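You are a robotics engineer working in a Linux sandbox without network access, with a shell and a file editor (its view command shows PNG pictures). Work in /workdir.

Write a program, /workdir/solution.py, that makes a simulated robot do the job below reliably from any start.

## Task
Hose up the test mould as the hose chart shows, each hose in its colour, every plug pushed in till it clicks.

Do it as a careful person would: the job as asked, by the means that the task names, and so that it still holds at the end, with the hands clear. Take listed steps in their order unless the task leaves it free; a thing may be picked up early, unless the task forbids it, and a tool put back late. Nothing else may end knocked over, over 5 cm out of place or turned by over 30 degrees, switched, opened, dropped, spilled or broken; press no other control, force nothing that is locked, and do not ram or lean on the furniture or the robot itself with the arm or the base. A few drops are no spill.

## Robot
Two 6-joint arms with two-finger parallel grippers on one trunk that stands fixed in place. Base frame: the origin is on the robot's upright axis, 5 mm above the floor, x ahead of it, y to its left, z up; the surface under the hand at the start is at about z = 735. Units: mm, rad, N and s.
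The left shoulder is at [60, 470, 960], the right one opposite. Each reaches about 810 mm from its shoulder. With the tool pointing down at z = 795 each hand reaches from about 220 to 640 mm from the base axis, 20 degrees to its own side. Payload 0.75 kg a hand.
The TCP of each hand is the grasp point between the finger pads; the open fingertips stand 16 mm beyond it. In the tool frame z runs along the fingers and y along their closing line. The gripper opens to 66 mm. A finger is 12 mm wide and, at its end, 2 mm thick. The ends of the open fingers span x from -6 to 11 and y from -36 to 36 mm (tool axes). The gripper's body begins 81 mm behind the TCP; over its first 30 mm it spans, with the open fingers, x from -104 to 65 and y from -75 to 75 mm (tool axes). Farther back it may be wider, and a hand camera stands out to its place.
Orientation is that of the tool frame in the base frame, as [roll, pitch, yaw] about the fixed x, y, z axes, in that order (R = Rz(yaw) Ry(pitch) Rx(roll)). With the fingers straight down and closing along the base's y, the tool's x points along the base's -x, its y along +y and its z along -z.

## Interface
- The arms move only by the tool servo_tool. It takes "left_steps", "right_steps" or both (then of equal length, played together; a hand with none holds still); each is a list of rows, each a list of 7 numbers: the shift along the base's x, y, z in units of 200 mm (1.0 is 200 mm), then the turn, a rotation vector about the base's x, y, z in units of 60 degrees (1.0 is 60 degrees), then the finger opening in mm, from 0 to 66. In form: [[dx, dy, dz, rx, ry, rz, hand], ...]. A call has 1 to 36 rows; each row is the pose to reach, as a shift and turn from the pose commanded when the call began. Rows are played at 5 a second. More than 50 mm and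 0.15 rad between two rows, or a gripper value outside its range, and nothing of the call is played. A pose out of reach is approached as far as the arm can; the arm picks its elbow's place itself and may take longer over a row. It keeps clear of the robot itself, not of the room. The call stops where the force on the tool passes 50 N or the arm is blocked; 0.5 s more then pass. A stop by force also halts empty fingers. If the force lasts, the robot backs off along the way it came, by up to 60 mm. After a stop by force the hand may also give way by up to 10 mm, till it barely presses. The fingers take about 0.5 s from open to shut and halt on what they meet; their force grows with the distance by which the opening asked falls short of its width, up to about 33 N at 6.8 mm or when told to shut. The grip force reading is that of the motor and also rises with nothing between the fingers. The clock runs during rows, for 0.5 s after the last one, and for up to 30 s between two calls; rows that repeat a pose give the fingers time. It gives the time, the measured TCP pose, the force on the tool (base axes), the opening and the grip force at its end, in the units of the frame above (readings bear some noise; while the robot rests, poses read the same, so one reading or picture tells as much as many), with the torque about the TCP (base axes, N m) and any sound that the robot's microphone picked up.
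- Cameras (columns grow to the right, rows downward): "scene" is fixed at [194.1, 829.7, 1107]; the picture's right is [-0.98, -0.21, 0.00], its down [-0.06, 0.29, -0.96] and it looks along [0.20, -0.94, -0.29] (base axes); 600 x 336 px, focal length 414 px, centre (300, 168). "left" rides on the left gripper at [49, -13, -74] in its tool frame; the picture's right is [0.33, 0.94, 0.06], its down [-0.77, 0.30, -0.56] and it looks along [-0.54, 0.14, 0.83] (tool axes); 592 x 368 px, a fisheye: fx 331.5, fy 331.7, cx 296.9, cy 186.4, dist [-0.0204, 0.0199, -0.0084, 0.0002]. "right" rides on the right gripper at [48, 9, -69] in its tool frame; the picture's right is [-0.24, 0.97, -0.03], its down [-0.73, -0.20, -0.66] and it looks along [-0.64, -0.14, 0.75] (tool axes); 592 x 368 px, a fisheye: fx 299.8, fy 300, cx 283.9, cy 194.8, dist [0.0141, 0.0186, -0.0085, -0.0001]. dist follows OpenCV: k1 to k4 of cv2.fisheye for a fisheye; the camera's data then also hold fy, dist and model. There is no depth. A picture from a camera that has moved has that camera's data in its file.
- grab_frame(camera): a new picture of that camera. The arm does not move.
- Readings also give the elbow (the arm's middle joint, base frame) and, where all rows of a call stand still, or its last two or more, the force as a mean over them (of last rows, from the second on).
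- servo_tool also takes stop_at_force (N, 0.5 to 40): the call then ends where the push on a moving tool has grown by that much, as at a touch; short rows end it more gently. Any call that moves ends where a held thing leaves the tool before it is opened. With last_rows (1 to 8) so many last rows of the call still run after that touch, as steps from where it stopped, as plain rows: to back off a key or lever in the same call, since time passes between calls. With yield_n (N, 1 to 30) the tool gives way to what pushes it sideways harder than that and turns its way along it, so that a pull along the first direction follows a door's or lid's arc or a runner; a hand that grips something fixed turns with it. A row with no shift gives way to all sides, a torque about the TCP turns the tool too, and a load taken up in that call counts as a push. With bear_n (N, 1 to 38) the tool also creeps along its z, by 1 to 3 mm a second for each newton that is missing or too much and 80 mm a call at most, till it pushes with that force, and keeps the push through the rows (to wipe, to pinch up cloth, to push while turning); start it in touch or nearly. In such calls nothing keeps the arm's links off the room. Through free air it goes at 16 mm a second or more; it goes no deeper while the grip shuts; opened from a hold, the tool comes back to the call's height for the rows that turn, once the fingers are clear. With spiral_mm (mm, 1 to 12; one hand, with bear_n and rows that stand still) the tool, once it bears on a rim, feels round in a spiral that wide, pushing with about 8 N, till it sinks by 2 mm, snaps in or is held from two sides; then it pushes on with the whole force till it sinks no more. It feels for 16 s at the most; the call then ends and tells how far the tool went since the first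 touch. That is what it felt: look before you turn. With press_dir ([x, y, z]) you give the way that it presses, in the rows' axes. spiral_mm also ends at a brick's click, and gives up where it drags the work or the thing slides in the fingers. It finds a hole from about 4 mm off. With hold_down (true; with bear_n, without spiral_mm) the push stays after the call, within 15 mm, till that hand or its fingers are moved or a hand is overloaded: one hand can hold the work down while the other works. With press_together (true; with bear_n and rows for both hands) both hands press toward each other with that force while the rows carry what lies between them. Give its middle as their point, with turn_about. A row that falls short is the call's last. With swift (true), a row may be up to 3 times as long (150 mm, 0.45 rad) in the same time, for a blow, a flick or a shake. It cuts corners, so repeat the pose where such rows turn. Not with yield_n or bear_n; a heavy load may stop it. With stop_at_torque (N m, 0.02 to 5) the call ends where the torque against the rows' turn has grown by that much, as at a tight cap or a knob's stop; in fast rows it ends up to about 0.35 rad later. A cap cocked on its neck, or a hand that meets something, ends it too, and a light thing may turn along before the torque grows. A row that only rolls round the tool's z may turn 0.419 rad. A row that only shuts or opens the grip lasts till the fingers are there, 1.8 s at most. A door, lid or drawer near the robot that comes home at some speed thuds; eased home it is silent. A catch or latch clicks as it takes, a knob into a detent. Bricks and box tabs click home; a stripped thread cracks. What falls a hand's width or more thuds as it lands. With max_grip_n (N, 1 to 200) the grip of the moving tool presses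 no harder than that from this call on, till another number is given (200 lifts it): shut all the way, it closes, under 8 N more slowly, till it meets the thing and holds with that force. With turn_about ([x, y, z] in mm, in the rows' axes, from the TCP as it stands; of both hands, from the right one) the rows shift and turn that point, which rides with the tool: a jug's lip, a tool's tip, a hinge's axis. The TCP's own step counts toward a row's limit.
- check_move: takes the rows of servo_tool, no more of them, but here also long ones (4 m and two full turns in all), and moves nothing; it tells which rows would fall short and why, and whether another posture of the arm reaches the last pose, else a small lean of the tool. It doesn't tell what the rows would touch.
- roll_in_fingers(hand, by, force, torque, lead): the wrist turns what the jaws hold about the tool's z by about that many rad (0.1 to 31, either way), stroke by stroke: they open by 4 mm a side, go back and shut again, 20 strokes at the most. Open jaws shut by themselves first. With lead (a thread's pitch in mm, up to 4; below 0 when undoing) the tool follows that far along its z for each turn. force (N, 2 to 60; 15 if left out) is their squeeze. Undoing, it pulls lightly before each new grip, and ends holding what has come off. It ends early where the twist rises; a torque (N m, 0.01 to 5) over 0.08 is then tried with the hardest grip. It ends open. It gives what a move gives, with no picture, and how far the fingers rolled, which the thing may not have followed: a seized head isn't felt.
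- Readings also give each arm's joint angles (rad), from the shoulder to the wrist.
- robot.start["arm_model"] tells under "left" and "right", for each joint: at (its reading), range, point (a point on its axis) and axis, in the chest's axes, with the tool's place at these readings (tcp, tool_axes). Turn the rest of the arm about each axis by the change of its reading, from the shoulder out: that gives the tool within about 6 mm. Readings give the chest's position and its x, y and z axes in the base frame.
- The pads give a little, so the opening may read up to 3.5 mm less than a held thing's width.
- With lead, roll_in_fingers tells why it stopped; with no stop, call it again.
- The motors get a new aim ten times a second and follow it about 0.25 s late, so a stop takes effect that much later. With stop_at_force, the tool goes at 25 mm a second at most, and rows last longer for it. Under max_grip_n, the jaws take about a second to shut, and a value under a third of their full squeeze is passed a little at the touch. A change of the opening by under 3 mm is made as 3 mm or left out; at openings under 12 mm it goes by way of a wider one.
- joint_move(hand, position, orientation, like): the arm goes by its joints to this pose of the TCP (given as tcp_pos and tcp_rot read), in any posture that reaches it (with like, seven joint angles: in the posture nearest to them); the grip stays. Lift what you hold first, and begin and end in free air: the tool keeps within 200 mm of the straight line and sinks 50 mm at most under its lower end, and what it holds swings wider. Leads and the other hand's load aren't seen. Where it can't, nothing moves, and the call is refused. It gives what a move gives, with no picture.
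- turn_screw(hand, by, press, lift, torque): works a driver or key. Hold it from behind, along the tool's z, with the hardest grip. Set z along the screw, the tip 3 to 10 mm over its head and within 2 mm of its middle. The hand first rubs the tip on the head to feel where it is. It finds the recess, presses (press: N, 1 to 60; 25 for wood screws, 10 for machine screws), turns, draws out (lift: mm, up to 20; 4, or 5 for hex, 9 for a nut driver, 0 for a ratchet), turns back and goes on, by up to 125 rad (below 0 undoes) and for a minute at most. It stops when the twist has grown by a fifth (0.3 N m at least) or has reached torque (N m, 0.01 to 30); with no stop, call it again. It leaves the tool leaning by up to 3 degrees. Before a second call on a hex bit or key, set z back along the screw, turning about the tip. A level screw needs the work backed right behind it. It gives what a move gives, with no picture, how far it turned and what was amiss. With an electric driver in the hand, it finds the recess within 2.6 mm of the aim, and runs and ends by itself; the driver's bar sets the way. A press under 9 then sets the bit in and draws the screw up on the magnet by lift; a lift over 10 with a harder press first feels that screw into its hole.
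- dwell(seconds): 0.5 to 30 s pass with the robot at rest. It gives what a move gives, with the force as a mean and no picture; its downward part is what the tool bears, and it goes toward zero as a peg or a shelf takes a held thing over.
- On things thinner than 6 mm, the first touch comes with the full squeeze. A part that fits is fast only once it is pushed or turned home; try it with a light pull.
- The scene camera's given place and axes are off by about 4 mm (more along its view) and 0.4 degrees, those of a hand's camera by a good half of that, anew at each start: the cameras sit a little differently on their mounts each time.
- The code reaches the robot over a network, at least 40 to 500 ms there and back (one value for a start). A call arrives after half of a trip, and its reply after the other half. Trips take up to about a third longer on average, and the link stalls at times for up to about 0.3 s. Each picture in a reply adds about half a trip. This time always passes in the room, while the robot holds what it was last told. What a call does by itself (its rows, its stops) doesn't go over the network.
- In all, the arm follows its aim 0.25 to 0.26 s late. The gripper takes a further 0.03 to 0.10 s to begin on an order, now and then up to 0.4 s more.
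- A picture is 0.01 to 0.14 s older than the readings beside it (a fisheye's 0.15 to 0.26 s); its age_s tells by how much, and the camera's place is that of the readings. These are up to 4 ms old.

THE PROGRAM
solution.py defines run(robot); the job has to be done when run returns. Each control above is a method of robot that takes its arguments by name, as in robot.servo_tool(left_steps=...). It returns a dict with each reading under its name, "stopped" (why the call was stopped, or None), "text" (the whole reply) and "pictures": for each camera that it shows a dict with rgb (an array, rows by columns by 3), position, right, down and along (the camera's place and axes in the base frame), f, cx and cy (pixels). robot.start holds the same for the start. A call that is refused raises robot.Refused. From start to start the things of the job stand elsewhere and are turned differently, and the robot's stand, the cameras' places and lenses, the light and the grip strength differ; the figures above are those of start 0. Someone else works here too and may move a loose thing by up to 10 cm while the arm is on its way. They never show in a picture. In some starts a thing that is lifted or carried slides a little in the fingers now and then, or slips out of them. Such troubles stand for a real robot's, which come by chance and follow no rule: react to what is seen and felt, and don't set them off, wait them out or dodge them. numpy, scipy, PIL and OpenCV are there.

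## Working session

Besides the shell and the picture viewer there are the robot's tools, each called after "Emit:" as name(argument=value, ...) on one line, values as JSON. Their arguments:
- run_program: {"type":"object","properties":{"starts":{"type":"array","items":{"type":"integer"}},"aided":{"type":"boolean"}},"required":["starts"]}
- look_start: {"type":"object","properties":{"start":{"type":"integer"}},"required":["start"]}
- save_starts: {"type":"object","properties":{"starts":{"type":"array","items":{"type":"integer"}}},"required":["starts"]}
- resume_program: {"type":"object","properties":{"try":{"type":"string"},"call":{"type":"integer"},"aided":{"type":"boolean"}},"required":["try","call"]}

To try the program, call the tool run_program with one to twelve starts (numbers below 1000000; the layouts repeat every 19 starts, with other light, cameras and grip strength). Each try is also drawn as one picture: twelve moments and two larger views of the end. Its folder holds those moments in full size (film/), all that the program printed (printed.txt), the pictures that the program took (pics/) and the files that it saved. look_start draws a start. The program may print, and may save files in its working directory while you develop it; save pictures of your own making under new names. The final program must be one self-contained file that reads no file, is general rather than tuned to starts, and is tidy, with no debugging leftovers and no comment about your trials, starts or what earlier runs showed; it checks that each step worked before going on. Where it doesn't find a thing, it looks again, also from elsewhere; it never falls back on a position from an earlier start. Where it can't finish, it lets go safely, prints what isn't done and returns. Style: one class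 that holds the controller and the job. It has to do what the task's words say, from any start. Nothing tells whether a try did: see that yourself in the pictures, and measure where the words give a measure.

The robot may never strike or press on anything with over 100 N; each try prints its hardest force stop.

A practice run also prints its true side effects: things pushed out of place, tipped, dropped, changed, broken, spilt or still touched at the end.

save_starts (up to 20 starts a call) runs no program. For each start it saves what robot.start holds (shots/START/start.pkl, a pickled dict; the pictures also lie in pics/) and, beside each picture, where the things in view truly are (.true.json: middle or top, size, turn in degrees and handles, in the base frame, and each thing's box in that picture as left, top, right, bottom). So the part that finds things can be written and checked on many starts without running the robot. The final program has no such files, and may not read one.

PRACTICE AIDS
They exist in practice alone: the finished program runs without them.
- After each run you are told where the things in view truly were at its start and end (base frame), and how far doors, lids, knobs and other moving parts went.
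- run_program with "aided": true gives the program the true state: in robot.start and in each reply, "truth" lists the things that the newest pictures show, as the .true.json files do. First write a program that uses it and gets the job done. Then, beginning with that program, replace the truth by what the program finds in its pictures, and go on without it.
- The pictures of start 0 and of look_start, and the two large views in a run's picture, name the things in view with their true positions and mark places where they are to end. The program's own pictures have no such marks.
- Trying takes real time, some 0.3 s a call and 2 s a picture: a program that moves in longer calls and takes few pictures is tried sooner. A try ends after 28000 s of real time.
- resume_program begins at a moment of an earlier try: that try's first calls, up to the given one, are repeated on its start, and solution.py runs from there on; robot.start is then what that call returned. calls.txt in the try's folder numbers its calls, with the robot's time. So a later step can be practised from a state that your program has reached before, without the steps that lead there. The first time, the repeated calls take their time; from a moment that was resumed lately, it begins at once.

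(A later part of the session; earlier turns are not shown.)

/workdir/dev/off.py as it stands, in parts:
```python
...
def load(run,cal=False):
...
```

```bash
cd /workdir && cat src/40_calib.py src/50_row.py src/65_hoses.py
```

```text
    # ---------------------------------------------------------------- calibration

    def learn_fingers(self, hand, views):
        """Mask the open fingers: they stay dark and grey wherever the camera looks."""
        chroma = np.percentile([np.ptp(cv2.blur(v["rgb"], (3, 3)), axis=2) for v in views], 80, axis=0)
        free = cv2.medianBlur((chroma > 22).astype(np.uint8), 7)
        self.free[hand] = cv2.erode(free, np.ones((7, 7), np.uint8))

    def learn_seat(self, hand, views):
        """Tell from the corners of the open fingertips how far the camera sits off its stated place."""
        view = views[0]
        green = np.percentile([v["rgb"] @ [-0.5, 1, 0] for v in views], 85, axis=0).astype(np.float32)
        (pos, axes), place = self.pose_at(hand, view["joints"]), self.camera(view)[0]
        x, y = np.mgrid[-8:26:0.1, 20:48:0.1]
        rays, corners = [], []
        for side in (-1, 1):
            grid = pos + np.dstack([x, side * y, np.full_like(x, FINGER_CORNER[2])]) @ axes.T
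            seen = self.sample(view, green, grid)
            corner = np.argmax(np.where(seen < np.percentile(seen, [10, 70]) @ [0.65, 0.35], x - 0.6 * y, -99))
            rays.append(unit(grid.reshape(-1, 3)[corner] - place))
            corners.append(pos + axes @ (FINGER_CORNER * [1, side, 1]) - place)
        fit = least_squares(lambda shift: (unit(corners - axes @ shift) - rays).ravel(), np.zeros(3))
        self.note('seat', hand, fit.x, np.abs(fit.fun).max())  #D
        if np.abs(fit.fun).max() < 0.006:
            self.seat[hand] += fit.x

    def find_features(self, view):
        if "rays" not in view:
            mask = cv2.erode(self.free[view["hand"]], np.ones((7, 7), np.uint8))
            grey = cv2.cvtColor(view["rgb"], cv2.COLOR_RGB2GRAY)
            spots, looks = cv2.SIFT_create(600, contrastThreshold=0.015).detectAndCompute(grey, mask)
            looks = np.zeros((0, 128), np.float32) if looks is None else looks
            view["rays"] = self.local_rays(view, np.reshape([s.pt for s in spots], (-1, 2)) - 0.25)
            view["looks"] = unit(np.sqrt(looks))

    def match(self, a, b, gate):
        """Camera rays of the features that look alike in two views and meet within the gate."""
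        (place_a, axes_a), (place_b, axes_b) = self.camera(a), self.camera(b)
        base = np.linalg.norm(place_b - place_a)
        if min(len(a["rays"]), len(b["rays"])) < 8 or base < 30:
            return np.zeros((0, 2, 3))
        rays_a, rays_b, across = a["rays"] @ axes_a.T, b["rays"] @ axes_b.T, unit(place_b - place_a)
        angle_a, angle_b = np.arccos(rays_a @ across)[:, None], np.arccos(rays_b @ across)
        meet = np.abs(unit(np.cross(across, rays_a)) @ rays_b.T) < gate
        meet &= (angle_b - angle_a > -gate) & (angle_b - angle_a < 1.3)
        apart = np.where(meet, np.sqrt(np.maximum(2 - 2 * a["looks"] @ b["looks"].T, 0)), 0.6)
        nearest, k = np.partition(apart, 1, axis=1), apart.argmin(1)
        sure = (nearest[:, 0] < 0.75 * nearest[:, 1]) & (apart.argmin(0)[k] == np.arange(len(k)))
        return np.stack([a["rays"][sure], b["rays"][k[sure]]], 1)

    def calibrate(self, views):
        """Fit the arms' errors and each view's wrist play so that the rays to shared features meet.

        Gives the number of features that bear out each view."""
        for view in views:
            self.find_features(view)
        joints = np.array([view.setdefault("read", view["joints"]) for view in views])
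        is_left = np.array([view["hand"] == "left" for view in views])
        pairs = list(itertools.combinations(range(len(views)), 2))
        spread = np.r_[ERROR_SPREAD, ERROR_SPREAD, np.full(3 * len(views), WRIST_PLAY)]

        def unpack(x):
            left, right, play = np.split(x * spread, [15, 30])
            return dict(left=left, right=right), joints + np.pad(play.reshape(-1, 3), ((0, 0), (3, 0)))

        def misses(x):
            errors, played = unpack(x)
            left, right = (self.camera_at(h, played, errors[h]) for h in HANDS)
            place = np.where(is_left[:, None], left[0], right[0])[owners]
            rays = apply(np.where(is_left[:, None, None], left[1], right[1])[owners], local)
            normals = np.cross((place[:, 1] - place[:, 0])[:, None], rays)
            return (normals[:, 0] * rays[:, 1]).sum(1) / np.sqrt((normals ** 2).sum((1, 2))) / RAY_NOISE

        x = np.r_[self.errors["left"], self.errors["right"], np.zeros(3 * len(views))] / spread
        for gate in (0.15, 0.06, 0.02):
            found = [self.match(views[m], views[n], gate) for m, n in pairs]
            local, owners = np.concatenate(found), np.repeat(pairs, [len(f) for f in found], axis=0)
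            for tolerance in np.maximum(np.geomspace(0.6, 0.06, 10) * gate / RAY_NOISE, 1.0):
                miss = misses(x)
                trust = 1 / (1 + (miss / tolerance) ** 2)
                slope = np.array([trust * (misses(x + dx) - miss) / 1e-3 for dx in 1e-3 * np.eye(len(x))])
                x -= np.linalg.solve(slope @ slope.T + tolerance ** 2 * np.eye(len(x)),
                                     slope @ (trust * miss) + tolerance ** 2 * x)
            self.errors, played = unpack(x)
            for view, q in zip(views, played):
                view["joints"] = q
        self.cal = dict(sd=np.sqrt(np.diag(np.linalg.inv(slope @ slope.T + np.eye(len(x))))) * spread, miss=np.abs(misses(x)), owners=owners, left=is_left[owners])  #D
        return np.bincount(owners[np.abs(misses(x)) < 1].ravel(), minlength=len(views))

    # ---------------------------------------------------------------- colours

    def learn_table_colour(self, hand, views):
        x, y = np.mgrid[200:460:10.0, -500:500:10.0]
        grid = np.dstack([x, y, np.full_like(x, self.table)])
        seen = [self.sample(v, v["rgb"], grid)[self.sample(v, self.free[hand], grid) > 0] for v in views]
        self.ground[hand] = np.median(unit(np.vstack(seen) + 1.0), axis=0)

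    def colours(self, view):
        """How blue, how yellow or brassy, and how red each pixel is, from 0 to 1."""
        if "colours" not in view:
            rgb = cv2.GaussianBlur(view["rgb"].astype(np.float32), (0, 0), 0.6) + 6
            hue, vivid, _ = cv2.split(cv2.cvtColor(rgb / np.float32(self.ground[view["hand"]]), cv2.COLOR_RGB2HSV))
            vivid *= 1 + ramp(rgb[..., 2], 235, 258)
            vivid = ramp(vivid, 0.14, 0.5) * ramp(np.ptp(rgb, axis=2) / rgb.max(2), 0.1, 0.3)
            hue = (hue + 60) % 360 - 60
            red = ramp(hue, -30, -18) * ramp(hue, 14, 8) * ramp(rgb[..., 0] / rgb[..., 1], 1.0, 1.5)
            shares = [ramp(hue, 195, 210) * ramp(hue, 285, 265), ramp(hue, 8, 14) * ramp(hue, 75, 55), red]
            view["colours"] = np.dstack(shares) * vivid[..., None]
        return view["colours"]

    def colour_map(self, views, grid):
        """The views' colours at an even, level grid of points, the sharpest view counting most."""
        coarse = cv2.resize(grid, None, fx=0.2, fy=0.2)
        total, weights = 0, 1e-4
        for view in views:
            sight = self.camera(view)[0] - coarse
            sharp = 300 * sight[..., 2] / (sight ** 2).sum(-1)
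            pixels, weight = (cv2.resize(np.float32(a), grid.shape[1::-1]) for a in (self.project(view, coarse), sharp ** 4))
            weight = (weight * cv2.remap(self.unhidden(view), pixels, None, cv2.INTER_NEAREST))[..., None]
            total = total + weight * cv2.remap(self.colours(view), pixels, None, cv2.INTER_LINEAR)
            weights = weights + weight
        return total / weights

    # ---------------------------------------------------------------- sockets

    def find_blocks(self, views):
        """Rough middle and heading of the row of sockets, from the blue and the red block."""
        x, y = np.mgrid[380:800:5.0, -620:620:5.0]
        grid = np.dstack([x, y, np.full_like(x, self.table + SOCKET_HEIGHT)])
        filled = cv2.blur(self.colour_map(views, grid), (19, 13))
        best, found = 0.8, None
        for a, b in itertools.product(peaks(filled[..., 0], 21, 0.3), peaks(filled[..., 2], 21, 0.3)):
            span = grid[a] - grid[b]
            heading, score = np.arctan2(-span[0], span[1]), filled[a][0] + filled[b][2]
            if 380 < np.linalg.norm(span) < 640 and abs(heading) < 0.5 and score > best:
                best, found = score, ((grid[a] + grid[b]) / 2 - 50 * level(heading), heading)
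        return found

    def bore_likeness(self, view, grid, step):
        """How much the view looks like a bore with its pale rim at each point of an upright grid."""
        reach = int(8 / step)
        radius = step * np.hypot(*np.mgrid[-reach:reach + 1, -reach:reach + 1])
        bore = np.interp(radius, [3.3, 4.5, 5.7], [0, 1, 0.55]).astype(np.float32)
        pixels = self.project(view, grid).astype(np.float32)
        grey = cv2.remap(np.log(view["rgb"] @ np.float32([0.6, 0.2, 0.2]) + 20), pixels, None, cv2.INTER_LINEAR)
        free = cv2.remap(self.free[view["hand"]], pixels, None, cv2.INTER_NEAREST)
        return np.pad(cv2.matchTemplate(grey, bore, cv2.TM_CCOEFF_NORMED), reach), cv2.erode(free, np.ones((reach, reach)))

    def find_sockets(self, views, middle, heading):
        """Fit the row of ten sockets to the bores that the views agree on; tells whether all are there."""
        ahead, left = level(heading), level(heading + np.pi / 2)
        steps = np.array([1.5 * ahead, UP, left])
        corner = middle - 54 * ahead - 40 * UP - 380 * left
        grid = corner + np.moveaxis(np.indices((73, 81, 761)), 0, -1) @ steps
        votes, weights = 0, 0.4
        for view in views:
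            sight = grid[36, 40] - self.camera(view)[0]
            weight = np.clip(250 * (sight @ ahead) / (sight ** 2).sum(1), 0, 1.2) ** 2
            if weight.max() > 0.25:
                likeness, free = self.bore_likeness(view, np.vstack(grid), 1.0)
                votes, weights = votes + likeness * free * weight, weights + free * weight
        votes = np.reshape(votes / weights, grid.shape[:3])

        def row(x):
            offsets = np.cumsum([x[5] / 2, x[5], x[5], x[6], x[7]])
            along = level(x[3] / 300 + np.pi / 2) + UP * x[4] / 300
            return x[:3] + np.outer(np.r_[offsets[::-1], -offsets], along)

        def support(x):
            return ndimage.map_coordinates(votes, np.linalg.solve(steps.T, (row(x) - corner).T), order=1)

        guesses = []
        for a, b in itertools.permutations([grid[p] for p in peaks(votes, (21, 15, 15), 0.2)[:30]], 2):
            span = np.linalg.norm(a - b)
            for m, n in itertools.combinations(range(6), 2):
                if n - m >= 3 and 42 < (a - b) @ left / (n - m) < 62:
                    centre = a + (b - a) * (2.5 - m) / (n - m)
                    lean = 300 * np.array([np.arctan2(b[0] - a[0], a[1] - b[1]), (a[2] - b[2]) / span])
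                    guesses.append(np.r_[centre, lean, span / (n - m)])
        guesses.sort(key=lambda x: -support(np.r_[x, 0, 0])[2:8].sum())
        fits = []
        for guess in guesses[:4]:
            x = max((np.r_[guess, gap, pitch] for gap in range(75, 125) for pitch in range(46, 70)),
                    key=lambda x: support(x).sum())
            fits.append(minimize(lambda x: -support(x).sum(), x, method="Nelder-Mead",
                                 options=dict(initial_simplex=x + np.eye(9, 8))))
        if not fits:
            return False
        x = min(fits, key=lambda fit: fit.fun).x
        self.note('row', x, support(x))  #D
        self.sockets, self.heading = dict(zip(SOCKETS, row(x))), x[3] / 300
        self.scale = x[5] / SOCKET_PITCH
        self.table = x[2] - SOCKET_HEIGHT * self.scale
        self.votes = [grid[p] for p in peaks(votes, (21, 15, 15), 0.2)[:30]]  #D
        return support(x).min() > 0.15 and support(x).mean() > 0.3

    # ---------------------------------------------------------------- hoses

    def map_hoses(self, views):
        """How much each colour looks like the middle of a hose, in a stack of layers over the table."""
        self.origin = np.array([*AREA[0], self.table + 4])
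        x, y = np.mgrid[AREA[0][0]:AREA[1][0]:CELL[0], AREA[0][1]:AREA[1][1]:CELL[1]]
        layers = []
        for z in self.origin[2] + CELL[2] * np.arange(9):
            shares = self.colour_map(views, np.dstack([x, y, np.full_like(x, z)]))
            layers.append(cv2.GaussianBlur(shares, (0, 0), 1.3) * ramp(cv2.GaussianBlur(shares, (0, 0), 7), 0.95, 0.7))
        self.hoses = np.stack(layers, 2)

    def hose_at(self, points):
        """The three colours' shares at points."""
        at = np.moveaxis((points - self.origin) / CELL, -1, 0)
        return np.stack([ndimage.map_coordinates(self.hoses[..., c], at, order=1, mode="nearest") for c in range(3)], -1)

    def trace(self, plug, ends):
        """Follow the hose from a plug by a beam search; gives the least cost and that course to each end."""
        bends, rises = (a.ravel() for a in np.meshgrid([0, 0.06, -0.06, 0.13, -0.13, 0.25, -0.25, 0.45, -0.45], [0, 2, -2]))
        courses = (plug.place - 14 * plug.axis)[None, None]
        headings, costs = np.array([plug.heading + np.pi]), np.zeros(1)
        found = {end: (np.inf, None) for end in ends}
        for length in np.arange(5, 1.12 * HOSE_LENGTH, 5):
            headings = headings[:, None] + bends
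            places = courses[:, -1:] + np.sqrt(25 - rises ** 2)[:, None] * level(headings) + np.outer(rises, UP)
            shares, height = self.hose_at(places), places[..., 2] - self.origin[2]
            seen = np.maximum(shares[..., plug.colour], 0.6 * shares.max(-1))
            costs = costs[:, None] + (1 - seen) ** 2 + 5 * bends ** 2 + 0.02 * abs(rises) + 0.001 * height + (height < -2)
            order = np.argsort(costs, axis=None)
            cells = np.dstack([places / [3, 3, 6], headings / 0.12]).reshape(-1, 4).round()[order] @ [1, 1e3, 1e6, 1e9]
            keep = np.unravel_index(order[np.sort(np.unique(cells, return_index=True)[1])[:700]], costs.shape)
            courses = np.concatenate([courses[keep[0]], places[keep][:, None]], 1)
            headings, costs = headings[keep], costs[keep]
            for end in ends:
                gap = np.linalg.norm((courses[:, -1] - end.place + 17 * end.axis) * [1, 1, 0.5], axis=1)
                total = costs + (gap / 6) ** 2 + 5 * wrap(headings - end.heading) ** 2 + ((length - HOSE_LENGTH) / 10) ** 2
                if total.min() < found[end][0]:
                    found[end] = total.min(), courses[total.argmin()]
        return found

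    def seated(self, socket):
        colour = next(COLOURS.index(name) for link, name in CHART.items() if socket in link)
        place = self.sockets[socket] - NUT_END * self.scale * level(self.heading)
        return Plug(colour, place, self.heading, score=1.0, socket=socket)

    def pair_up(self, plugs, count):
        """The likeliest hoses, as many as count at the most, that join plugs of one colour."""
        joins = {}
        for plug in plugs:
            for end, (cost, course) in self.trace(plug, [other for other in plugs if other is not plug]).items():
                hose = Hose((plug, end), course, cost + 4 * (2 - plug.score - end.score))
                rival = joins.get(frozenset(hose.ends))
                if hose.cost < (rival.cost if rival else WORST_HOSE):
                    joins[frozenset(hose.ends)] = hose

        def total(hoses):
            shared = sum(np.sum(cKDTree(a.course[:, :2]).query(b.course[:, :2])[0] < 3) + 1e3 * len(set(a.ends) & set(b.ends))
                         for a, b in itertools.combinations(hoses, 2))
            return sum(hose.cost - WORST_HOSE for hose in hoses) + 0.2 * shared

        choices = sorted((c for n in range(count + 1) for c in itertools.combinations(joins.values(), n)), key=total)
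        self.note('pairs', [round(total(c), 1) for c in choices[:3]], [(round(h.cost, 1), *[(e.socket, e.place.round(), round(np.degrees(e.heading)), round(e.score, 2)) for e in h.ends]) for h in choices[0]])  #D
        return list(choices[0])

    def find_hoses(self, views):
        self.map_hoses(views)
        loose = self.find_plugs(views, *AREA)
        hoses = []
        for colour, name in enumerate(COLOURS):
            count = list(CHART.values()).count(name)
            seated = [plug for plug in map(self.seated, self.filled) if plug.colour == colour]
            if len(seated) < 2 * count:
                hoses += self.pair_up((seated + [p for p in loose if p.colour == colour])[:2 * count + 2], count)
        return hoses
```

```bash
cd /workdir && cat dev/build.py dev/devtail.py dev/off.py dev/ed.py dev/all.sh dev/t1.py dev/t8.py dev/t14.py; cat dev/e1.py; ls dev w | head -100
```

```text
import sys,glob,re
mode=sys.argv[1] if len(sys.argv)>1 else 'dev'
src=''.join(open(f).read() for f in sorted(glob.glob('/workdir/src/*.py')))
dev=src+open('/workdir/dev/devtail.py').read()
open('/workdir/dev/sol.py','w').write(dev)
if mode=='final':
    out=''.join(l for l in src.splitlines(True) if not l.rstrip().endswith('#D')).rstrip()+'\n\n\ndef run(robot):\n    HoseJob(robot).run()\n'
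elif mode=='dev':
    out=dev+(open(sys.argv[2]).read() if len(sys.argv)>2 else '')
if mode!='lib': open('/workdir/solution.py','w').write(out)
    def note(self, *a):
        with open('log.txt', 'a') as f:
            print('[%d %.0f]' % (getattr(self.robot, 'n', 0), self.reply.get('time', 0)), *a, file=f)


import pickle as _pickle, time as _time
np.set_printoptions(precision=2, suppress=True, linewidth=200, legacy='1.25')


class Spy:
    def __init__(s, robot):
        s.r = robot; s.start = robot.start; s.Refused = robot.Refused; s.n = 0; s.truth = robot.start.get('truth')
        s.f = open('calls.pkl', 'wb'); _pickle.dump(('start', {}, robot.start), s.f)

    def __getattr__(s, name):
        def call(**kw):
            d = getattr(s.r, name)(**kw); s.n += 1
            if 'truth' in d: s.truth = d['truth']
            _pickle.dump((name, kw, d), s.f); s.f.flush()
            ex = [l for l in d['text'].split('\n') if not l.startswith(('left_', 'right_', 'time', 'chest', 'taken')) and 'allow a turn' not in l]
            if ex:
                with open('log.txt', 'a') as f: print('[%d]   >>' % s.n, ex, file=f)
            return d
        return call


def run(robot):
    job = HoseJob(Spy(robot))
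    (experiment if 'experiment' in globals() else HoseJob.run)(job)
import os; os.environ["OMP_NUM_THREADS"]=os.environ["OPENBLAS_NUM_THREADS"]="1"
import sys,pickle,glob,os,time; sys.path.insert(0,'/workdir/dev')
from sol import *
from mont import mont
def stream(p):
    f=open(p,'rb'); L=[]
    while True:
        try: L.append(pickle.load(f))
        except EOFError: return L
class Rep:
    n=0
def load(run,cal=False):
    if isinstance(run,int): run=os.path.basename(glob.glob(f'/workdir/runs/00[56]_start{run}')[0])
    L=stream(f'/workdir/runs/{run}/calls.pkl'); R=Rep(); R.start=L[0][2]; j=HoseJob(R); j.note=lambda *a:None; V=[]; T={}
    for n,(name,kw,d) in enumerate(L):
        for t in d.get('truth',[]): T[t['name'],tuple(np.round(np.array(t['centre'])/1.).astype(int))]=t
        if name=='grab_frame' and kw['camera']!='scene':
            R.grab_frame=lambda camera:d; V.append(j.look(kw['camera'])); V[-1]['n']=n; V[-1]['truth']=d.get('truth')
        elif name=='servo_tool': j.reply=d
    U=[]
    for t in T.values():
        if not any(u['name']==t['name'] and np.linalg.norm(np.subtract(u['centre'],t['centre']))<6 for u in U): U.append(t)
    j.T=U; j.L=L
    if cal:
        j.errors,j.free,j.seat,Q=pickle.load(open(f'/workdir/w/cal_{run}.pkl','rb'))
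        for v,q in zip(V,Q): v['read']=v['joints']; v['joints']=q
        for h in HANDS: j.learn_table_colour(h,[v for v in V if v['hand']==h][:3])
        if os.path.exists(f'/workdir/w/row_{run}.pkl') and cal>1: j.sockets,j.heading,_=pickle.load(open(f'/workdir/w/row_{run}.pkl','rb')); j.scale=np.linalg.norm(j.sockets['1']-j.sockets['2'])/52.6; j.table=j.sockets['3'][2]-47.5*j.scale
    j.runname=run
    return j,V
def show(e): return np.r_[np.degrees(e[:6]),e[6:9],np.degrees(e[9:12]),e[12:]].round(1)
def sub(f,a,b):
    f='/workdir/'+f; s=open(f).read(); assert s.count(a)==1,(f,a,s.count(a)); open(f,'w').write(s.replace(a,b))
cd /workdir; python3 dev/build.py lib; python3 $1 0 1 2 3 4 5 6 7 8 9 > w/c1.txt & python3 $1 10 11 12 13 14 15 16 17 18 > w/c2.txt; wait; cat w/c1.txt w/c2.txt
from off import *
for s in map(int,sys.argv[1:]):
    j,V=load(s); t=time.time()
    for h in HANDS: W=[v for v in V if v['hand']==h]; j.learn_fingers(h,W); j.learn_seat(h,W)
    n=j.calibrate(V); c=j.cal; E=pickle.load(open(f'w/calT_{j.runname}.pkl','rb'))[0]
    print(s,'%.1fs'%(time.time()-t),np.sort(n)[[0,13]],'med %.2f'%np.median(c['miss']),*[(show(j.errors[h]-E[h])[:9]+np.r_[[0]*6,j.seat[h]]).round(1) for h in HANDS])
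    pickle.dump((j.errors,j.free,j.seat,[v['joints'] for v in V]),open(f'w/cal_{j.runname}.pkl','wb'))
from off import *
for s in map(int,sys.argv[1:]):
    j,V=load(s); W=V[:3]+V[13:16]
    for h in HANDS: w=[v for v in W if v['hand']==h]; j.learn_fingers(h,w); j.learn_table_colour(h,w)
    m0,h0=j.find_blocks(W)
    j,V=load(s,1); t=time.time(); m,hd=j.find_blocks(V); out=[]; j.note=lambda *a:out.append(a); ok=j.find_sockets(V,m,hd); x=out[0][1]; S=np.array(list(j.sockets.values()))
    F=np.array([level(j.heading),level(j.heading+np.pi/2),UP]); zt=np.median([t['foot_top_z'][0] for t in j.T if 'plug' in t['name']])
    dv=np.array([min(j.votes,key=lambda p:np.linalg.norm(p-a))-a for a in S])@F.T
    print(s,ok,'%.0fs'%(time.time()-t),(F@(m0-x[:3])).round(),np.degrees(h0-j.heading).round(1),(F@(m-x[:3])).round()[:2],np.degrees(hd-j.heading).round(1),x[4:].round(1),'sup %.2f %.2f'%(out[0][2].min(),out[0][2].mean()),'h %.0f'%(x[2]-zt),abs(dv).max(0).round(1))
    pickle.dump((j.sockets,j.heading,j.table),open(f'w/row_{j.runname}.pkl','wb'))
from off import *
for s in map(int,sys.argv[1:]):
    j,V=load(s,2); t=time.time(); W=V[:3]+V[13:16]; out=[]; j.note=lambda *a:out.append(a); H=j.find_hoses(W); t1=time.time(); S=j.plan(H)
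    print(s,'%.0f %.1f'%(t1-t,time.time()-t1),len(H),[round(o[1][1]-o[1][0]) for o in out[:3]],' '.join('%s%s%d:%.0f'%(a.socket,a.hand[0],round(np.degrees(a.pitch)),a.strain) for a in S))

def plugs(j): return [(t['centre'],t['yaw']+90,t['tilt']) for t in j.robot.truth if t['name']=='blue hose plug']
def experiment(j):
    h='left'; j.errors['left']=np.r_[np.radians([0,-.4,.2,-3.1,2.4,3.3]),-1.7,-1.4,.3,0,.002,0]
    def st(tag):
        p,R=j.pose(h); j.note(tag,p.round(1),np.degrees(rotvec(R@tool_axes(np.radians(2),pit).T)).round(1),'F',j.force(h),'w',j.width(h))
    j.move('right',(np.array([280,-400,1000.]),tool_axes(0,0)))
    for c,hd,S in (([459,213,743.5],21,[502.3,212.5,788.2]),(None,0,[508.6,-1,788.5])):
        pit=np.radians(35)
        if c is None:
            j.robot.grab_frame(camera='scene'); c,hd,_=min(plugs(j),key=lambda t:t[0][1]); c[2]=743.5
        hd=np.radians(hd); u=level(hd); R=tool_axes(hd,pit); g=np.array(c)-17.3*u+9*UP
        j.move(h,(g+60*UP,R),opening=34); j.trim(h,g+40*UP,R); j.look(h)
        j.move(h,(g,R),step=10); j.trim(h,g,R); st('down'); j.look(h)
        j.grip(h,0); st('grip'); j.look(h); j.note(plugs(j))
        hd=np.radians(2); u=level(hd); R2=tool_axes(hd,pit); t=np.array(S)-(17.3+22.5)*u+9*UP
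        j.move(h,(g+45*UP-10*u,R),(t-12*u,R2),step=20); j.trim(h,t-12*u,R2); st('pre'); j.look(h); j.note(plugs(j))
        j.trim(h,t-3*u,R2); st('pre2'); j.look(h); j.note(plugs(j))
        j.reply=j.robot.servo_tool(left_steps=[[0,0,0,0,0,0,0]]*10,bear_n=30,spiral_mm=4,press_dir=u.tolist()); st('pushed'); j.look(h); j.note(plugs(j))
        j.grip(h,34); st('open'); j.look(h); j.note(plugs(j))
        p,R=j.pose(h); j.move(h,(p+60*UP-10*u,R)); j.look(h); j.note(plugs(j))
dev:
all.sh
build.py
devtail.py
e1.py
e2.py
e3.py
ed.py
fake.py
fitmodel.py
fric.py
geo.py
mont.py
off.py
probe_base.py
sfm.py
sol.py
t0.py
t1.py
t10.py
t11.py
t12.py
t13.py
t14.py
t2.py
t3.py
t4.py
t5.py
t6.py
t7.py
t8.py
t9.py

w:
40_calib_tracks.py
a.png
c1.txt
c2.txt
calT_005_start0.pkl
calT_005_start1.pkl
calT_005_start10.pkl
calT_005_start11.pkl
calT_005_start2.pkl
calT_005_start3.pkl
calT_005_start4.pkl
calT_005_start5.pkl
calT_005_start6.pkl
calT_005_start7.pkl
calT_005_start8.pkl
calT_005_start9.pkl
calT_006_start12.pkl
calT_006_start13.pkl
calT_006_start14.pkl
calT_006_start15.pkl
calT_006_start16.pkl
calT_006_start17.pkl
calT_006_start18.pkl
cal_005_start0.pkl
cal_005_start1.pkl
cal_005_start10.pkl
cal_005_start11.pkl
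cal_005_start2.pkl
cal_005_start3.pkl
cal_005_start4.pkl
cal_005_start5.pkl
cal_005_start6.pkl
cal_005_start7.pkl
cal_005_start8.pkl
cal_005_start9.pkl
cal_006_start12.pkl
cal_006_start13.pkl
cal_006_start14.pkl
cal_006_start15.pkl
cal_006_start16.pkl
cal_006_start17.pkl
cal_006_start18.pkl
cal_007_start0.pkl
cal_007_start13.pkl
cal_007_start6.pkl
m0.png
m12.png
m16.png
m4.png
m8.png
o0.png
o1
o1.png
o10.png
o11.png
o12.png
o13.png
o14.png
o15.png
o16.png
o17.png
o18.png
o2
o2.png
o3.png
o4.png
```

View /workdir/start0/pics/000_scene.png

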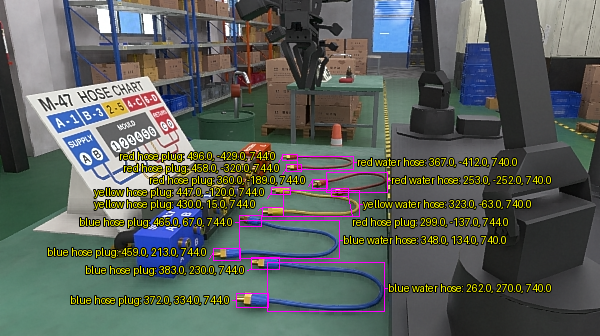

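```bash
cd /workdir && cat dev/e2.py dev/mont.py dev/fake.py dev/t13.py; ls runs/004_start0 runs/004_start0/pics; cat runs/004_start0/log.txt | cut -c1-260 | head -70
```

```text
M={0:(547,-37,5),1:(598,88,2),2:(542,-1,13),3:(594,-17,-8),4:(538,-21,0),5:(567,-76,-4),6:(597,-86,10),7:(561,124,5),8:(569,-9,-10),9:(553,-18,-13),10:(551,-137,-13),11:(553,-75,0),12:(567,66,1),13:(567,-53,-7),14:(472,84,-5),15:(578,16,-4),16:(539,-98,-11),17:(575,-13,3),18:(567,82,5)}
def experiment(j):
    import os
    mx,my,yaw=M[int(os.getcwd().split('start')[-1])%19]; yaw=np.radians(yaw); u=level(yaw); v=level(yaw+np.pi/2); O=np.array([mx,my,790])-40*u
    j.park('right')
    for h in HANDS:
        s=SIDE[h]
        for y,hd in ((480,0),(290,0),(100,-15)):
            j.look_at(h,np.array([370,s*y,742.]),370,np.radians(hd*s),np.radians(-25))
        for y,d,hd,pi,ro in ((0,230,-30,0,10),(40,170,10,25,15),(110,160,-35,10,0),(130,170,40,20,10),(200,240,0,-10,-10),(255,160,-20,15,-15),(255,170,35,15,10)):
            j.look_at(h,O+s*y*v,d,yaw+np.radians(hd*s),np.radians(pi),np.radians(-ro*s))
        for y in (380,190,0):
            j.look_at(h,np.array([400,s*y,742.]),260,np.radians(-20*s),np.radians(-15))
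        j.park(h)
import sys,cv2,numpy as np
def mont(ims,cols=3,scale=1):
    ims=[cv2.imread(i) if isinstance(i,str) else i for i in ims]
    if scale!=1: ims=[cv2.resize(i,None,fx=scale,fy=scale,interpolation=cv2.INTER_CUBIC if scale>1 else cv2.INTER_AREA) for i in ims]
    h=max(i.shape[0] for i in ims); w=max(i.shape[1] for i in ims)
    rows=(len(ims)+cols-1)//cols
    o=np.zeros((rows*h,cols*w,3),np.uint8)
    for k,i in enumerate(ims):
        if i.ndim==2: i=np.dstack([i]*3)
        o[k//cols*h:k//cols*h+i.shape[0],k%cols*w:k%cols*w+i.shape[1]]=i
    return o
if __name__=='__main__':
    cv2.imwrite(sys.argv[1],mont(sys.argv[4:],int(sys.argv[2]),float(sys.argv[3])))
import sys,pickle,os; sys.path.insert(0,'/workdir'); import importlib
import numpy as np
from scipy.spatial.transform import Rotation as Rot
import solution as S
class Fake:
    Refused=RuntimeError
    def __init__(s,n):
        s.start=pickle.load(open(f'/workdir/shots/{n}/start.pkl','rb')); s.d={k:v for k,v in s.start.items() if k!='pictures'}; s.j=S.HoseJob(s)
    def servo_tool(s,**kw):
        s.d=dict(s.d)
        for h in S.HANDS:
            if h+'_steps' in kw:
                r=np.vstack([np.zeros(7),kw[h+'_steps']]); assert len(r)<=37
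                assert np.linalg.norm(np.diff(r[:,:3],axis=0),axis=1).max()*200<50
                R=Rot.from_rotvec(r[:,3:6]*np.pi/3); assert (R[1:]*R[:-1].inv()).magnitude().max()<.15
                s.d[h+'_tcp_pos']=s.d[h+'_tcp_pos']+r[-1,:3]*200; Q=R[-1]*Rot.from_euler('xyz',s.d[h+'_tcp_rot']); s.d[h+'_tcp_rot']=Q.as_euler('xyz')
                print(h,len(r),s.d[h+'_tcp_pos'].round(),Q.as_matrix()[:,2].round(2),s.j.inverse(h,s.d[h+'_tcp_pos'],Q.as_matrix()).round(2))
        return s.d
    def grab_frame(s,camera): return dict(text='',pictures=s.start['pictures'])
n=int(sys.argv[1]); os.makedirs(f'/tmp/start{n}',exist_ok=True); os.chdir(f'/tmp/start{n}'); S.run(Fake(n))
from off import *
def ortho(j,V,z=None):
    x,y=np.mgrid[700:80:-2.,640:-640:-2.]; z=j.table+6 if z is None else z; G=np.dstack([x,y,z+0*x]); A=0; W=0
    for v in V:
        p=j.camera(v)[0]; d=np.linalg.norm(G-p,axis=2); w=((j.sample(v,j.free[v['hand']],G)>0)*((p[2]-z)/d**2*300)**8)[...,None]; A=A+w*j.sample(v,v['rgb'],G); W=W+w
    return (A/(W+1e-15)).astype(np.uint8)[...,::-1].copy()
def pix(p): return np.stack([(640-p[...,1])/2,(700-p[...,0])/2],-1).round().astype(np.int32)
if __name__=='__main__':
  for s in map(int,sys.argv[1:]):
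    j,V=load(s,2); F=pickle.load(open(f'w/plugs_{s}.pkl','rb')); t=time.time(); W=V[:3]+V[13:16]; j.map_hoses(W); t1=time.time(); im=ortho(j,W); txt=''
    for p in F:
        r=j.trace(p,[q for q in F if q is not p and q.colour==p.colour]); r=sorted(r.values(),key=lambda a:a[0])
        cv2.polylines(im,[pix(r[0][1])],False,(255,255,255)); txt+=' %.1f/%d'%(r[0][0],5*len(r[0][1]))+('(%.1f/%d)'%(r[1][0],5*len(r[1][1])) if len(r)>1 and r[1][0]<r[0][0]+6 else '')
    print(s,'%.1f %.1f'%(t1-t,time.time()-t1),'%.2f'%j.scale,txt); cv2.imwrite(f'w/o{s}.png',im)
runs/004_start0:
calls.pkl
calls.txt
film
film.png
log.txt
pics
printed.txt
solution.py

runs/004_start0/pics:
000_left.json
000_left.png
000_right.json
000_right.png
000_scene.json
000_scene.png
007_left.json
007_left.png
015_left.json
015_left.png
017_left.json
017_left.png
023_left.json
023_left.png
030_left.json
030_left.png
033_left.json
033_left.png
035_left.json
035_left.png
037_left.json
037_left.png
038_scene.json
038_scene.png
046_left.json
046_left.png
053_left.json
053_left.png
055_left.json
055_left.png
063_left.json
063_left.png
067_left.json
067_left.png
070_left.json
070_left.png
072_left.json
072_left.png
074_left.json
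074_left.png
[2 5] trim [-5.1  4.8 18.4] [ 0.6  0.4 -0.7] [ 3.5 13.  10.   2.   2.   4. ]
[3 6] trim [ 2.1 -1.1  0.6] [-0.1 -0.8 -0. ] [ 3.5 13.   9.4  2.   2.   4. ]
[4 6] trim [-1.2  0.1 -0.5] [-0.1  0.3  0.2] [ 3.5 12.8  9.1  0.8  2.   3.1]
[5 7] trim [-0.3 -0.1  0.3] [ 0.  -0.1  0.1] [ 3.5 12.8  9.1  0.8  2.   2.2]
[7 9] trim [-0.1 -1.5  4.8] [-0.3 -0.3 -0.4] [ 3.5 12.8  9.1  0.8  2.   2.2]
[8 10] trim [-0.2 -2.   4.6] [-0.1 -0.6  0.1] [ 3.5 12.8  9.1  2.2  0.8  2.2]
[9 11] trim [ 0.  -2.3  4.4] [-0.1 -0.6  0.2] [ 3.5 12.8  9.1  2.2  3.6  4.8]
[10 12] trim [ 0.6 -2.3  3.9] [ 0.1 -0.3 -0.1] [ 3.5 12.8  9.1  2.2  3.6  4.8]
[11 12] trim [ 0.9 -2.5  3.9] [ 0.1 -0.5 -0.5] [ 3.5 12.8  9.1  0.8  3.6  5.2]
[12 13] down [443.8 204.3 756.1] [-0.3 -0.6 18.3] F [-17.7   5.   40.8] w 31.5
[14 15] grip [444.2 203.3 756.4] [-0.4 -0.6 18.3] F [-14.9   4.9  37.7] w 17.7
[15 15] [([372.0, 334.0, 744.0], 7.0, 90), ([383.0, 230.0, 744.0], 5.0, 90), ([463.0, 203.0, 744.0], 19.0, 90), ([465.0, 67.0, 744.0], -14.0, 90)]
[16 17] trim [ -2.6  13.5 -24.6] [1.2 2.9 1.2] [ 3.5 12.8  9.1  3.6  3.6  5.2]
[17 18] trim [ 1.3 -1.8  0.6] [-0.3 -0.1 -0.2] [ 3.6 12.8  7.8  3.6  3.6  5.3]
[18 18] trim [ 0.1  1.4 -0.7] [ 0.1 -0.2  0.3] [ 3.6 12.8  6.7  3.6  3.6  5.3]
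[19 19] trim [ 0.  -0.5  0.3] [ 0.2  0.5 -0.1] [ 3.6 12.8  4.8  0.8  3.6  1.6]
[19 19] pre [450.6 210.2 797.5] [ 0.2  0.5 -0.1] F [ 0.   0.8 -3.2] w 17.4
[20 19] [([372.0, 334.0, 744.0], 7.0, 90), ([383.0, 230.0, 744.0], 5.0, 90), ([472.0, 203.0, 783.0], 1.0, 89), ([455.0, 79.0, 744.0], -24.0, 90)]
[20 19] trim [-8.9 -0.8  0.3] [ 0.2  0.5 -0.1] [ 3.6 12.8  4.8  0.8  3.6  1.6]
[21 20] trim [-1.4  0.1 -2. ] [-0.   0.1 -0.3] [ 3.9 12.2  4.8  0.8  3.6  1.6]
[22 21] trim [1.3 0.8 0.5] [ 0.5 -0.2  0.2] [ 3.9 13.1  4.8  0.9  0.8  1.6]
[23 22] trim [ 0.2 -1.1  0.8] [-0.3 -0.2 -0. ] [ 3.9 13.1  4.4  0.9  0.8  1.6]
[24 23] trim [-1.  -0.3 -0.9] [-0.2  0.3 -0.1] [ 3.9 13.1  4.4  0.9  2.6  1.6]
[25 24] pre2 [459.  211.8 795.7] [ 0.2  0.2 -0.3] F [-3.2  1.7  2.6] w 17.4
[26 24] [([372.0, 334.0, 744.0], 7.0, 90), ([383.0, 230.0, 744.0], 5.0, 90), ([480.0, 205.0, 782.0], 1.0, 89), ([455.0, 80.0, 744.0], -24.0, 90)]
[27]   >> ['the left tool went since the first touch: [12.6, -0.1, -0.9]', 'heard: snap', 'stopped in row 10 (left hand): it sank and bears again, or is held from two sides; the commanded pose is now the measured one']
[27 29] pushed [474.7 210.9 795.8] [ 1.6  2.5 -0.3] F [-1.9 -1.5  3.7] w 17.4
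[28 29] [([372.0, 334.0, 744.0], 7.0, 90), ([383.0, 230.0, 744.0], 5.0, 90), ([495.0, 204.0, 782.0], 2.0, 92), ([457.0, 77.0, 744.0], -28.0, 90)]
[29 30] open [475.1 210.8 796.2] [ 1.8  2.4 -0.4] F [-0.4 -0.3 -0.1] w 33.6
[30 30] [([372.0, 334.0, 744.0], 7.0, 90), ([383.0, 230.0, 744.0], 5.0, 90), ([495.0, 204.0, 782.0], 2.0, 92), ([457.0, 77.0, 744.0], -28.0, 90)]
[32 31] [([372.0, 334.0, 744.0], 7.0, 90), ([383.0, 230.0, 744.0], 5.0, 90), ([495.0, 204.0, 782.0], 2.0, 92), ([457.0, 77.0, 744.0], -28.0, 90)]
[34 34] trim [-2.7  2.1 16.6] [ 0.4  0.6 -0.1] [ 3.9 13.1  5.1  1.2  2.6  3.9]
[35 35] trim [-0.6 -0.6 -0.2] [-0.2  0.4  0. ] [ 3.9 13.1  5.1  3.6  2.6  7.2]
[36 36] trim [ 0.8 -1.3  1.3] [-0.5 -0.1  0.1] [ 3.9 13.1  5.1  3.6  2.6  7.2]
[37 36] trim [ 1.1 -0.6  1.1] [-0.1 -0.3 -0.1] [ 3.9 13.1  5.1  3.6  2.8  7.2]
[38 37] trim [ 0.   1.2 -0.1] [0.4 0.1 0.2] [ 3.9 13.1  5.6  3.6  2.8  7.2]
[41 40] trim [ 0.9 -1.3  6.4] [-0.7 -0.7  0.4] [ 3.9 13.1  5.6  0.8  1.5  4. ]
[42 41] trim [ 0.9 -1.2  6.1] [-0.3 -0.4 -0.1] [ 3.9 13.1  5.6  0.8  1.5  2.6]
[43 42] trim [ 1.3 -1.6  6.1] [-0.3 -0.4 -0.2] [ 3.9 13.1  5.6  2.   1.5  5.2]
[44 42] trim [ 1.3 -1.6  5.9] [-0.2 -0.3 -0.3] [ 3.9 13.1  5.6  2.   1.5  5.2]
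[45]   >> ['stops so far: 1, the hardest at 53 N', 'stopped in row 1 (left hand): the force on the tool passed its limit at 53 N (the readings are from after the stop); the commanded pose is now the measured one']
[45 44] down [442.2  83.2 758.8] [  0.   -0.7 -30.4] F [ 2.2 -2.6 -0.1] w 33.3
[47]   >> ['stops so far: 1, the hardest at 53 N']
[47 45] grip [442.1  83.1 758.8] [ -0.2  -0.5 -30.5] F [-2.7  2.   2.3] w 17.7
[48 45] [([372.0, 334.0, 744.0], 7.0, 90), ([383.0, 230.0, 744.0], 5.0, 90), ([495.0, 204.0, 782.0], 2.0, 92), ([454.0, 70.0, 744.0], -31.0, 90)]
[49]   >> ['stops so far: 1, the hardest at 53 N']
[49 48] trim [ 1.9 -1.1 -0.6] [ 1.4 -0.9 -0.2] [ 3.9 13.1  5.6  2.   1.5  5.2]
[50]   >> ['stops so far: 1, the hardest at 53 N']
[50 48] trim [ 0.8  0.1 -2.2] [ 0.  -0.3  0.1] [ 4.  14.9  6.   2.   0.8  5.2]
[51]   >> ['stops so far: 1, the hardest at 53 N']
[51 49] trim [-0.2 -0.3  0.9] [-0.3  0.   0.3] [ 4.  14.9  6.   2.   1.   7. ]
[52]   >> ['stops so far: 1, the hardest at 53 N']
[52 50] trim [-0.9  1.  -0.8] [ 0.2  0.3 -0.1] [ 4.  15.5  6.   2.   1.   7. ]
[53]   >> ['stops so far: 1, the hardest at 53 N']
[53 51] trim [-0.   1.1 -0.2] [-0.   0.   0.2] [ 4.  15.5  7.6  2.   1.   5.7]
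[54]   >> ['stops so far: 1, the hardest at 53 N']
[54 52] pre [458.   -3.  797.8] [ 0.  -0.2 -0. ] F [-5.6  8.8  2.3] w 17.7
[55 52] [([372.0, 334.0, 744.0], 7.0, 90), ([383.0, 230.0, 744.0], 5.0, 90), ([495.0, 204.0, 782.0], 2.0, 92), ([471.0, -10.0, 783.0], -1.0, 90)]
[55 52] trim [-7.8 -0.5  0.3] [ 0.  -0.2 -0. ] [ 4.  15.5  7.6  2.   1.   5.7]
[56]   >> ['stops so far: 1, the hardest at 53 N']
[56 53] trim [ 1.   1.2 -0.4] [-0.1  0.   0.2] [ 4.  15.5  7.6  2.   1.4  5.7]
[57]   >> ['stops so far: 1, the hardest at 53 N']
[57 54] trim [ 0.5 -0.5  0.3] [-0.1  0.2  0. ] [ 4.4 15.5  7.6  2.   1.4  5.7]
[57 54] pre2 [466.3  -3.  797.8] [-0.1  0.2  0. ] F [-5.   9.5  2.3] w 17.7
[58 54] [([372.0, 334.0, 744.0], 7.0, 90), ([383.0, 230.0, 744.0], 5.0, 90), ([495.0, 204.0, 782.0], 2.0, 92), ([479.0, -11.0, 783.0], -1.0, 90)]
[59]   >> ['the left tool went since the first touch: [0.5, -6.0, -6.2]', 'stops so far: 1, the hardest at 53 N']
[59 60] pushed [489.6 -18.7 787.1] [ 0.4  2.6 -3.1] F [-16.2   8.4   2. ] w 17.4
[60 60] [([372.0, 334.0, 744.0], 7.0, 90), ([383.0, 230.0, 744.0], 5.0, 90), ([495.0, 204.0, 782.0], 2.0, 92), ([501.0, -28.0, 771.0], -3.0, 87)]
[61]   >> ['stops so far: 1, the hardest at 53 N']
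[61 61] open [500.  -13.5 790.5] [ 0.   2.2 -2.5] F [-10.6   4.4  -0.1] w 33.3
```

```bash
cd /workdir && python3 dev/mont.py w/a.png 3 1 runs/004_start0/pics/{007,015,017,023,030,033}_left.png
```

```text
(no output)
```

View /workdir/w/a.png

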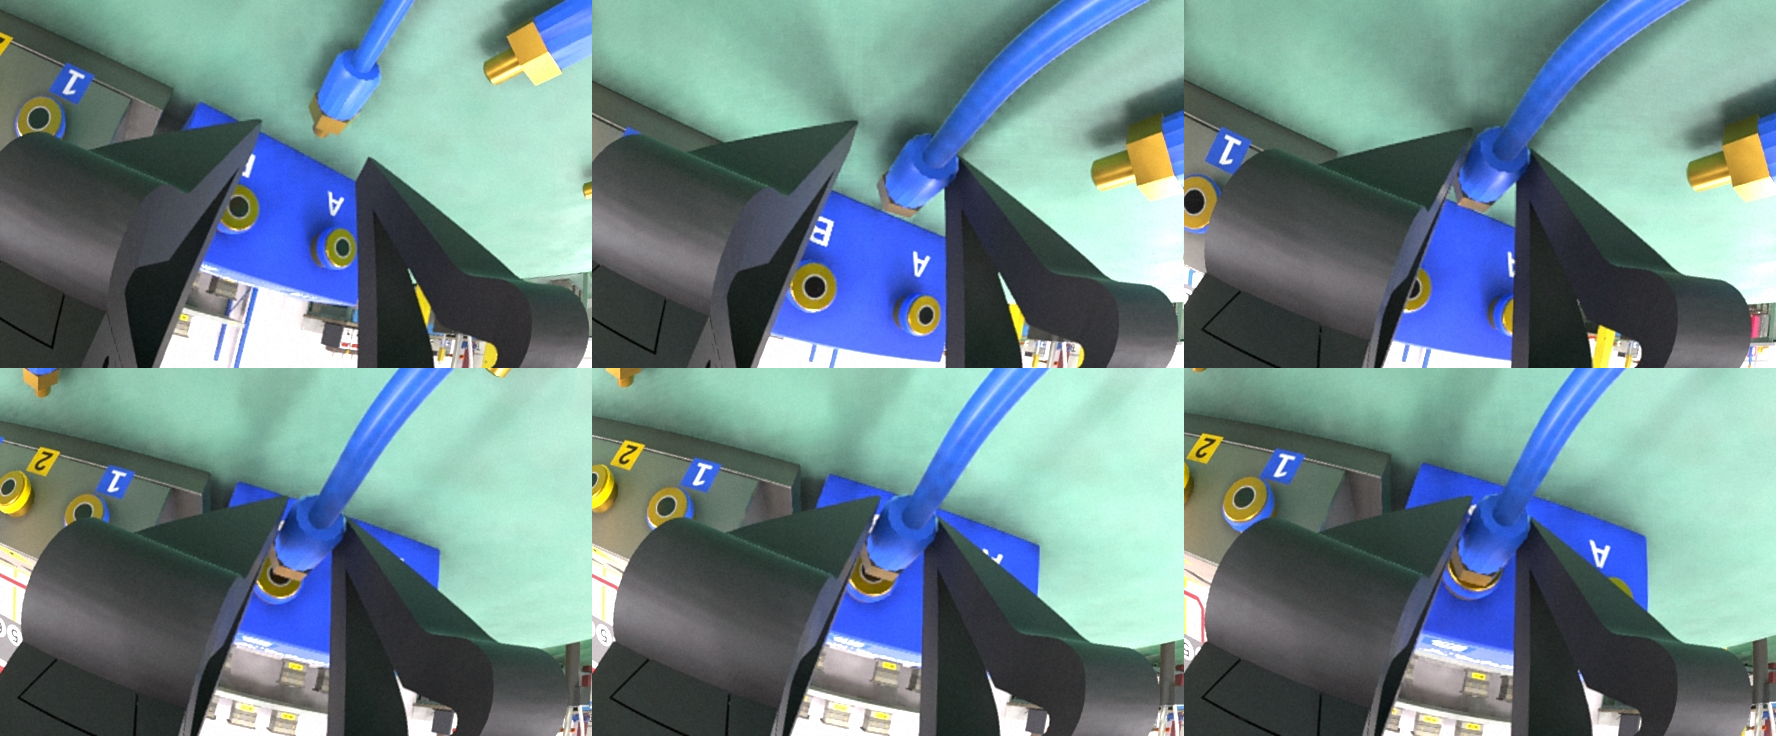

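```bash
cd /workdir && python3 dev/mont.py w/a.png 4 0.7 $(for i in $(seq 0 18); do echo w/o$i.png; done); python3 -c "
import pickle,numpy as np
s=pickle.load(open('shots/0/start.pkl','rb')); print(np.array(s['arm_model']['left']['range'])); print(s.keys())
for i in range(19):
    s=pickle.load(open(f'shots/{i}/start.pkl','rb')); print(i,s['left_tcp_pos'],s['right_tcp_pos'])
"
```

```text
[[-3.05433  3.05433]
 [-1.81514  1.22173]
 [ 0.       0.     ]
 [ 0.03491  3.10669]
 [-3.05433  3.05433]
 [-1.8326   2.19911]
 [-3.05433  3.05433]]
dict_keys(['stopped', 'text', 'time', 'left_tcp_pos', 'left_tcp_rot', 'left_wrist_force', 'left_moment', 'left_grip_width', 'left_finger_force', 'left_joint angles', 'left_elbow', 'right_tcp_pos', 'right_tcp_rot', 'right_wrist_force', 'right_moment', 'right_grip_width', 'right_finger_force', 'right_joint angles', 'right_elbow', 'chest position', 'chest axes', 'pictures', 'arm_model'])
0 [332.2, 120.2, 1043.8] [374.2, -184.3, 1007.3]
1 [303.5, 183.6, 1074.3] [283.7, -45.7, 1035.6]
2 [332.4, 120.9, 987.6] [323.9, -139.8, 989.1]
3 [272.8, 98.2, 1064.2] [264.6, -116.4, 1080.5]
4 [323.1, 142.4, 1026.8] [328.4, -128.2, 1021.0]
5 [346.3, 67.9, 974.3] [357.4, -216.1, 1026.3]
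6 [349.5, 47.7, 982.9] [303.3, -181.8, 1101.2]
7 [333.9, 252.3, 1063.4] [349.7, -30.2, 972.6]
8 [365.1, 203.0, 998.0] [319.7, -150.4, 1049.8]
9 [260.4, 127.6, 1097.6] [323.1, -142.4, 1033.1]
10 [350.1, 45.4, 1031.8] [386.3, -370.6, 1010.0]
11 [347.4, 60.2, 968.6] [362.4, -206.4, 1008.0]
12 [386.9, 245.9, 995.3] [348.1, -42.5, 967.8]
13 [334.2, 114.8, 983.9] [320.7, -148.2, 1061.2]
14 [330.5, 255.9, 1076.0] [350.0, -24.2, 986.4]
15 [273.1, 95.7, 1061.8] [334.2, -112.2, 1014.5]
16 [350.7, 32.8, 974.3] [352.8, -223.3, 1041.6]
17 [329.9, 129.0, 1045.9] [309.8, -170.4, 1078.4]
18 [308.0, 175.4, 1112.5] [282.8, -54.9, 1051.6]
```

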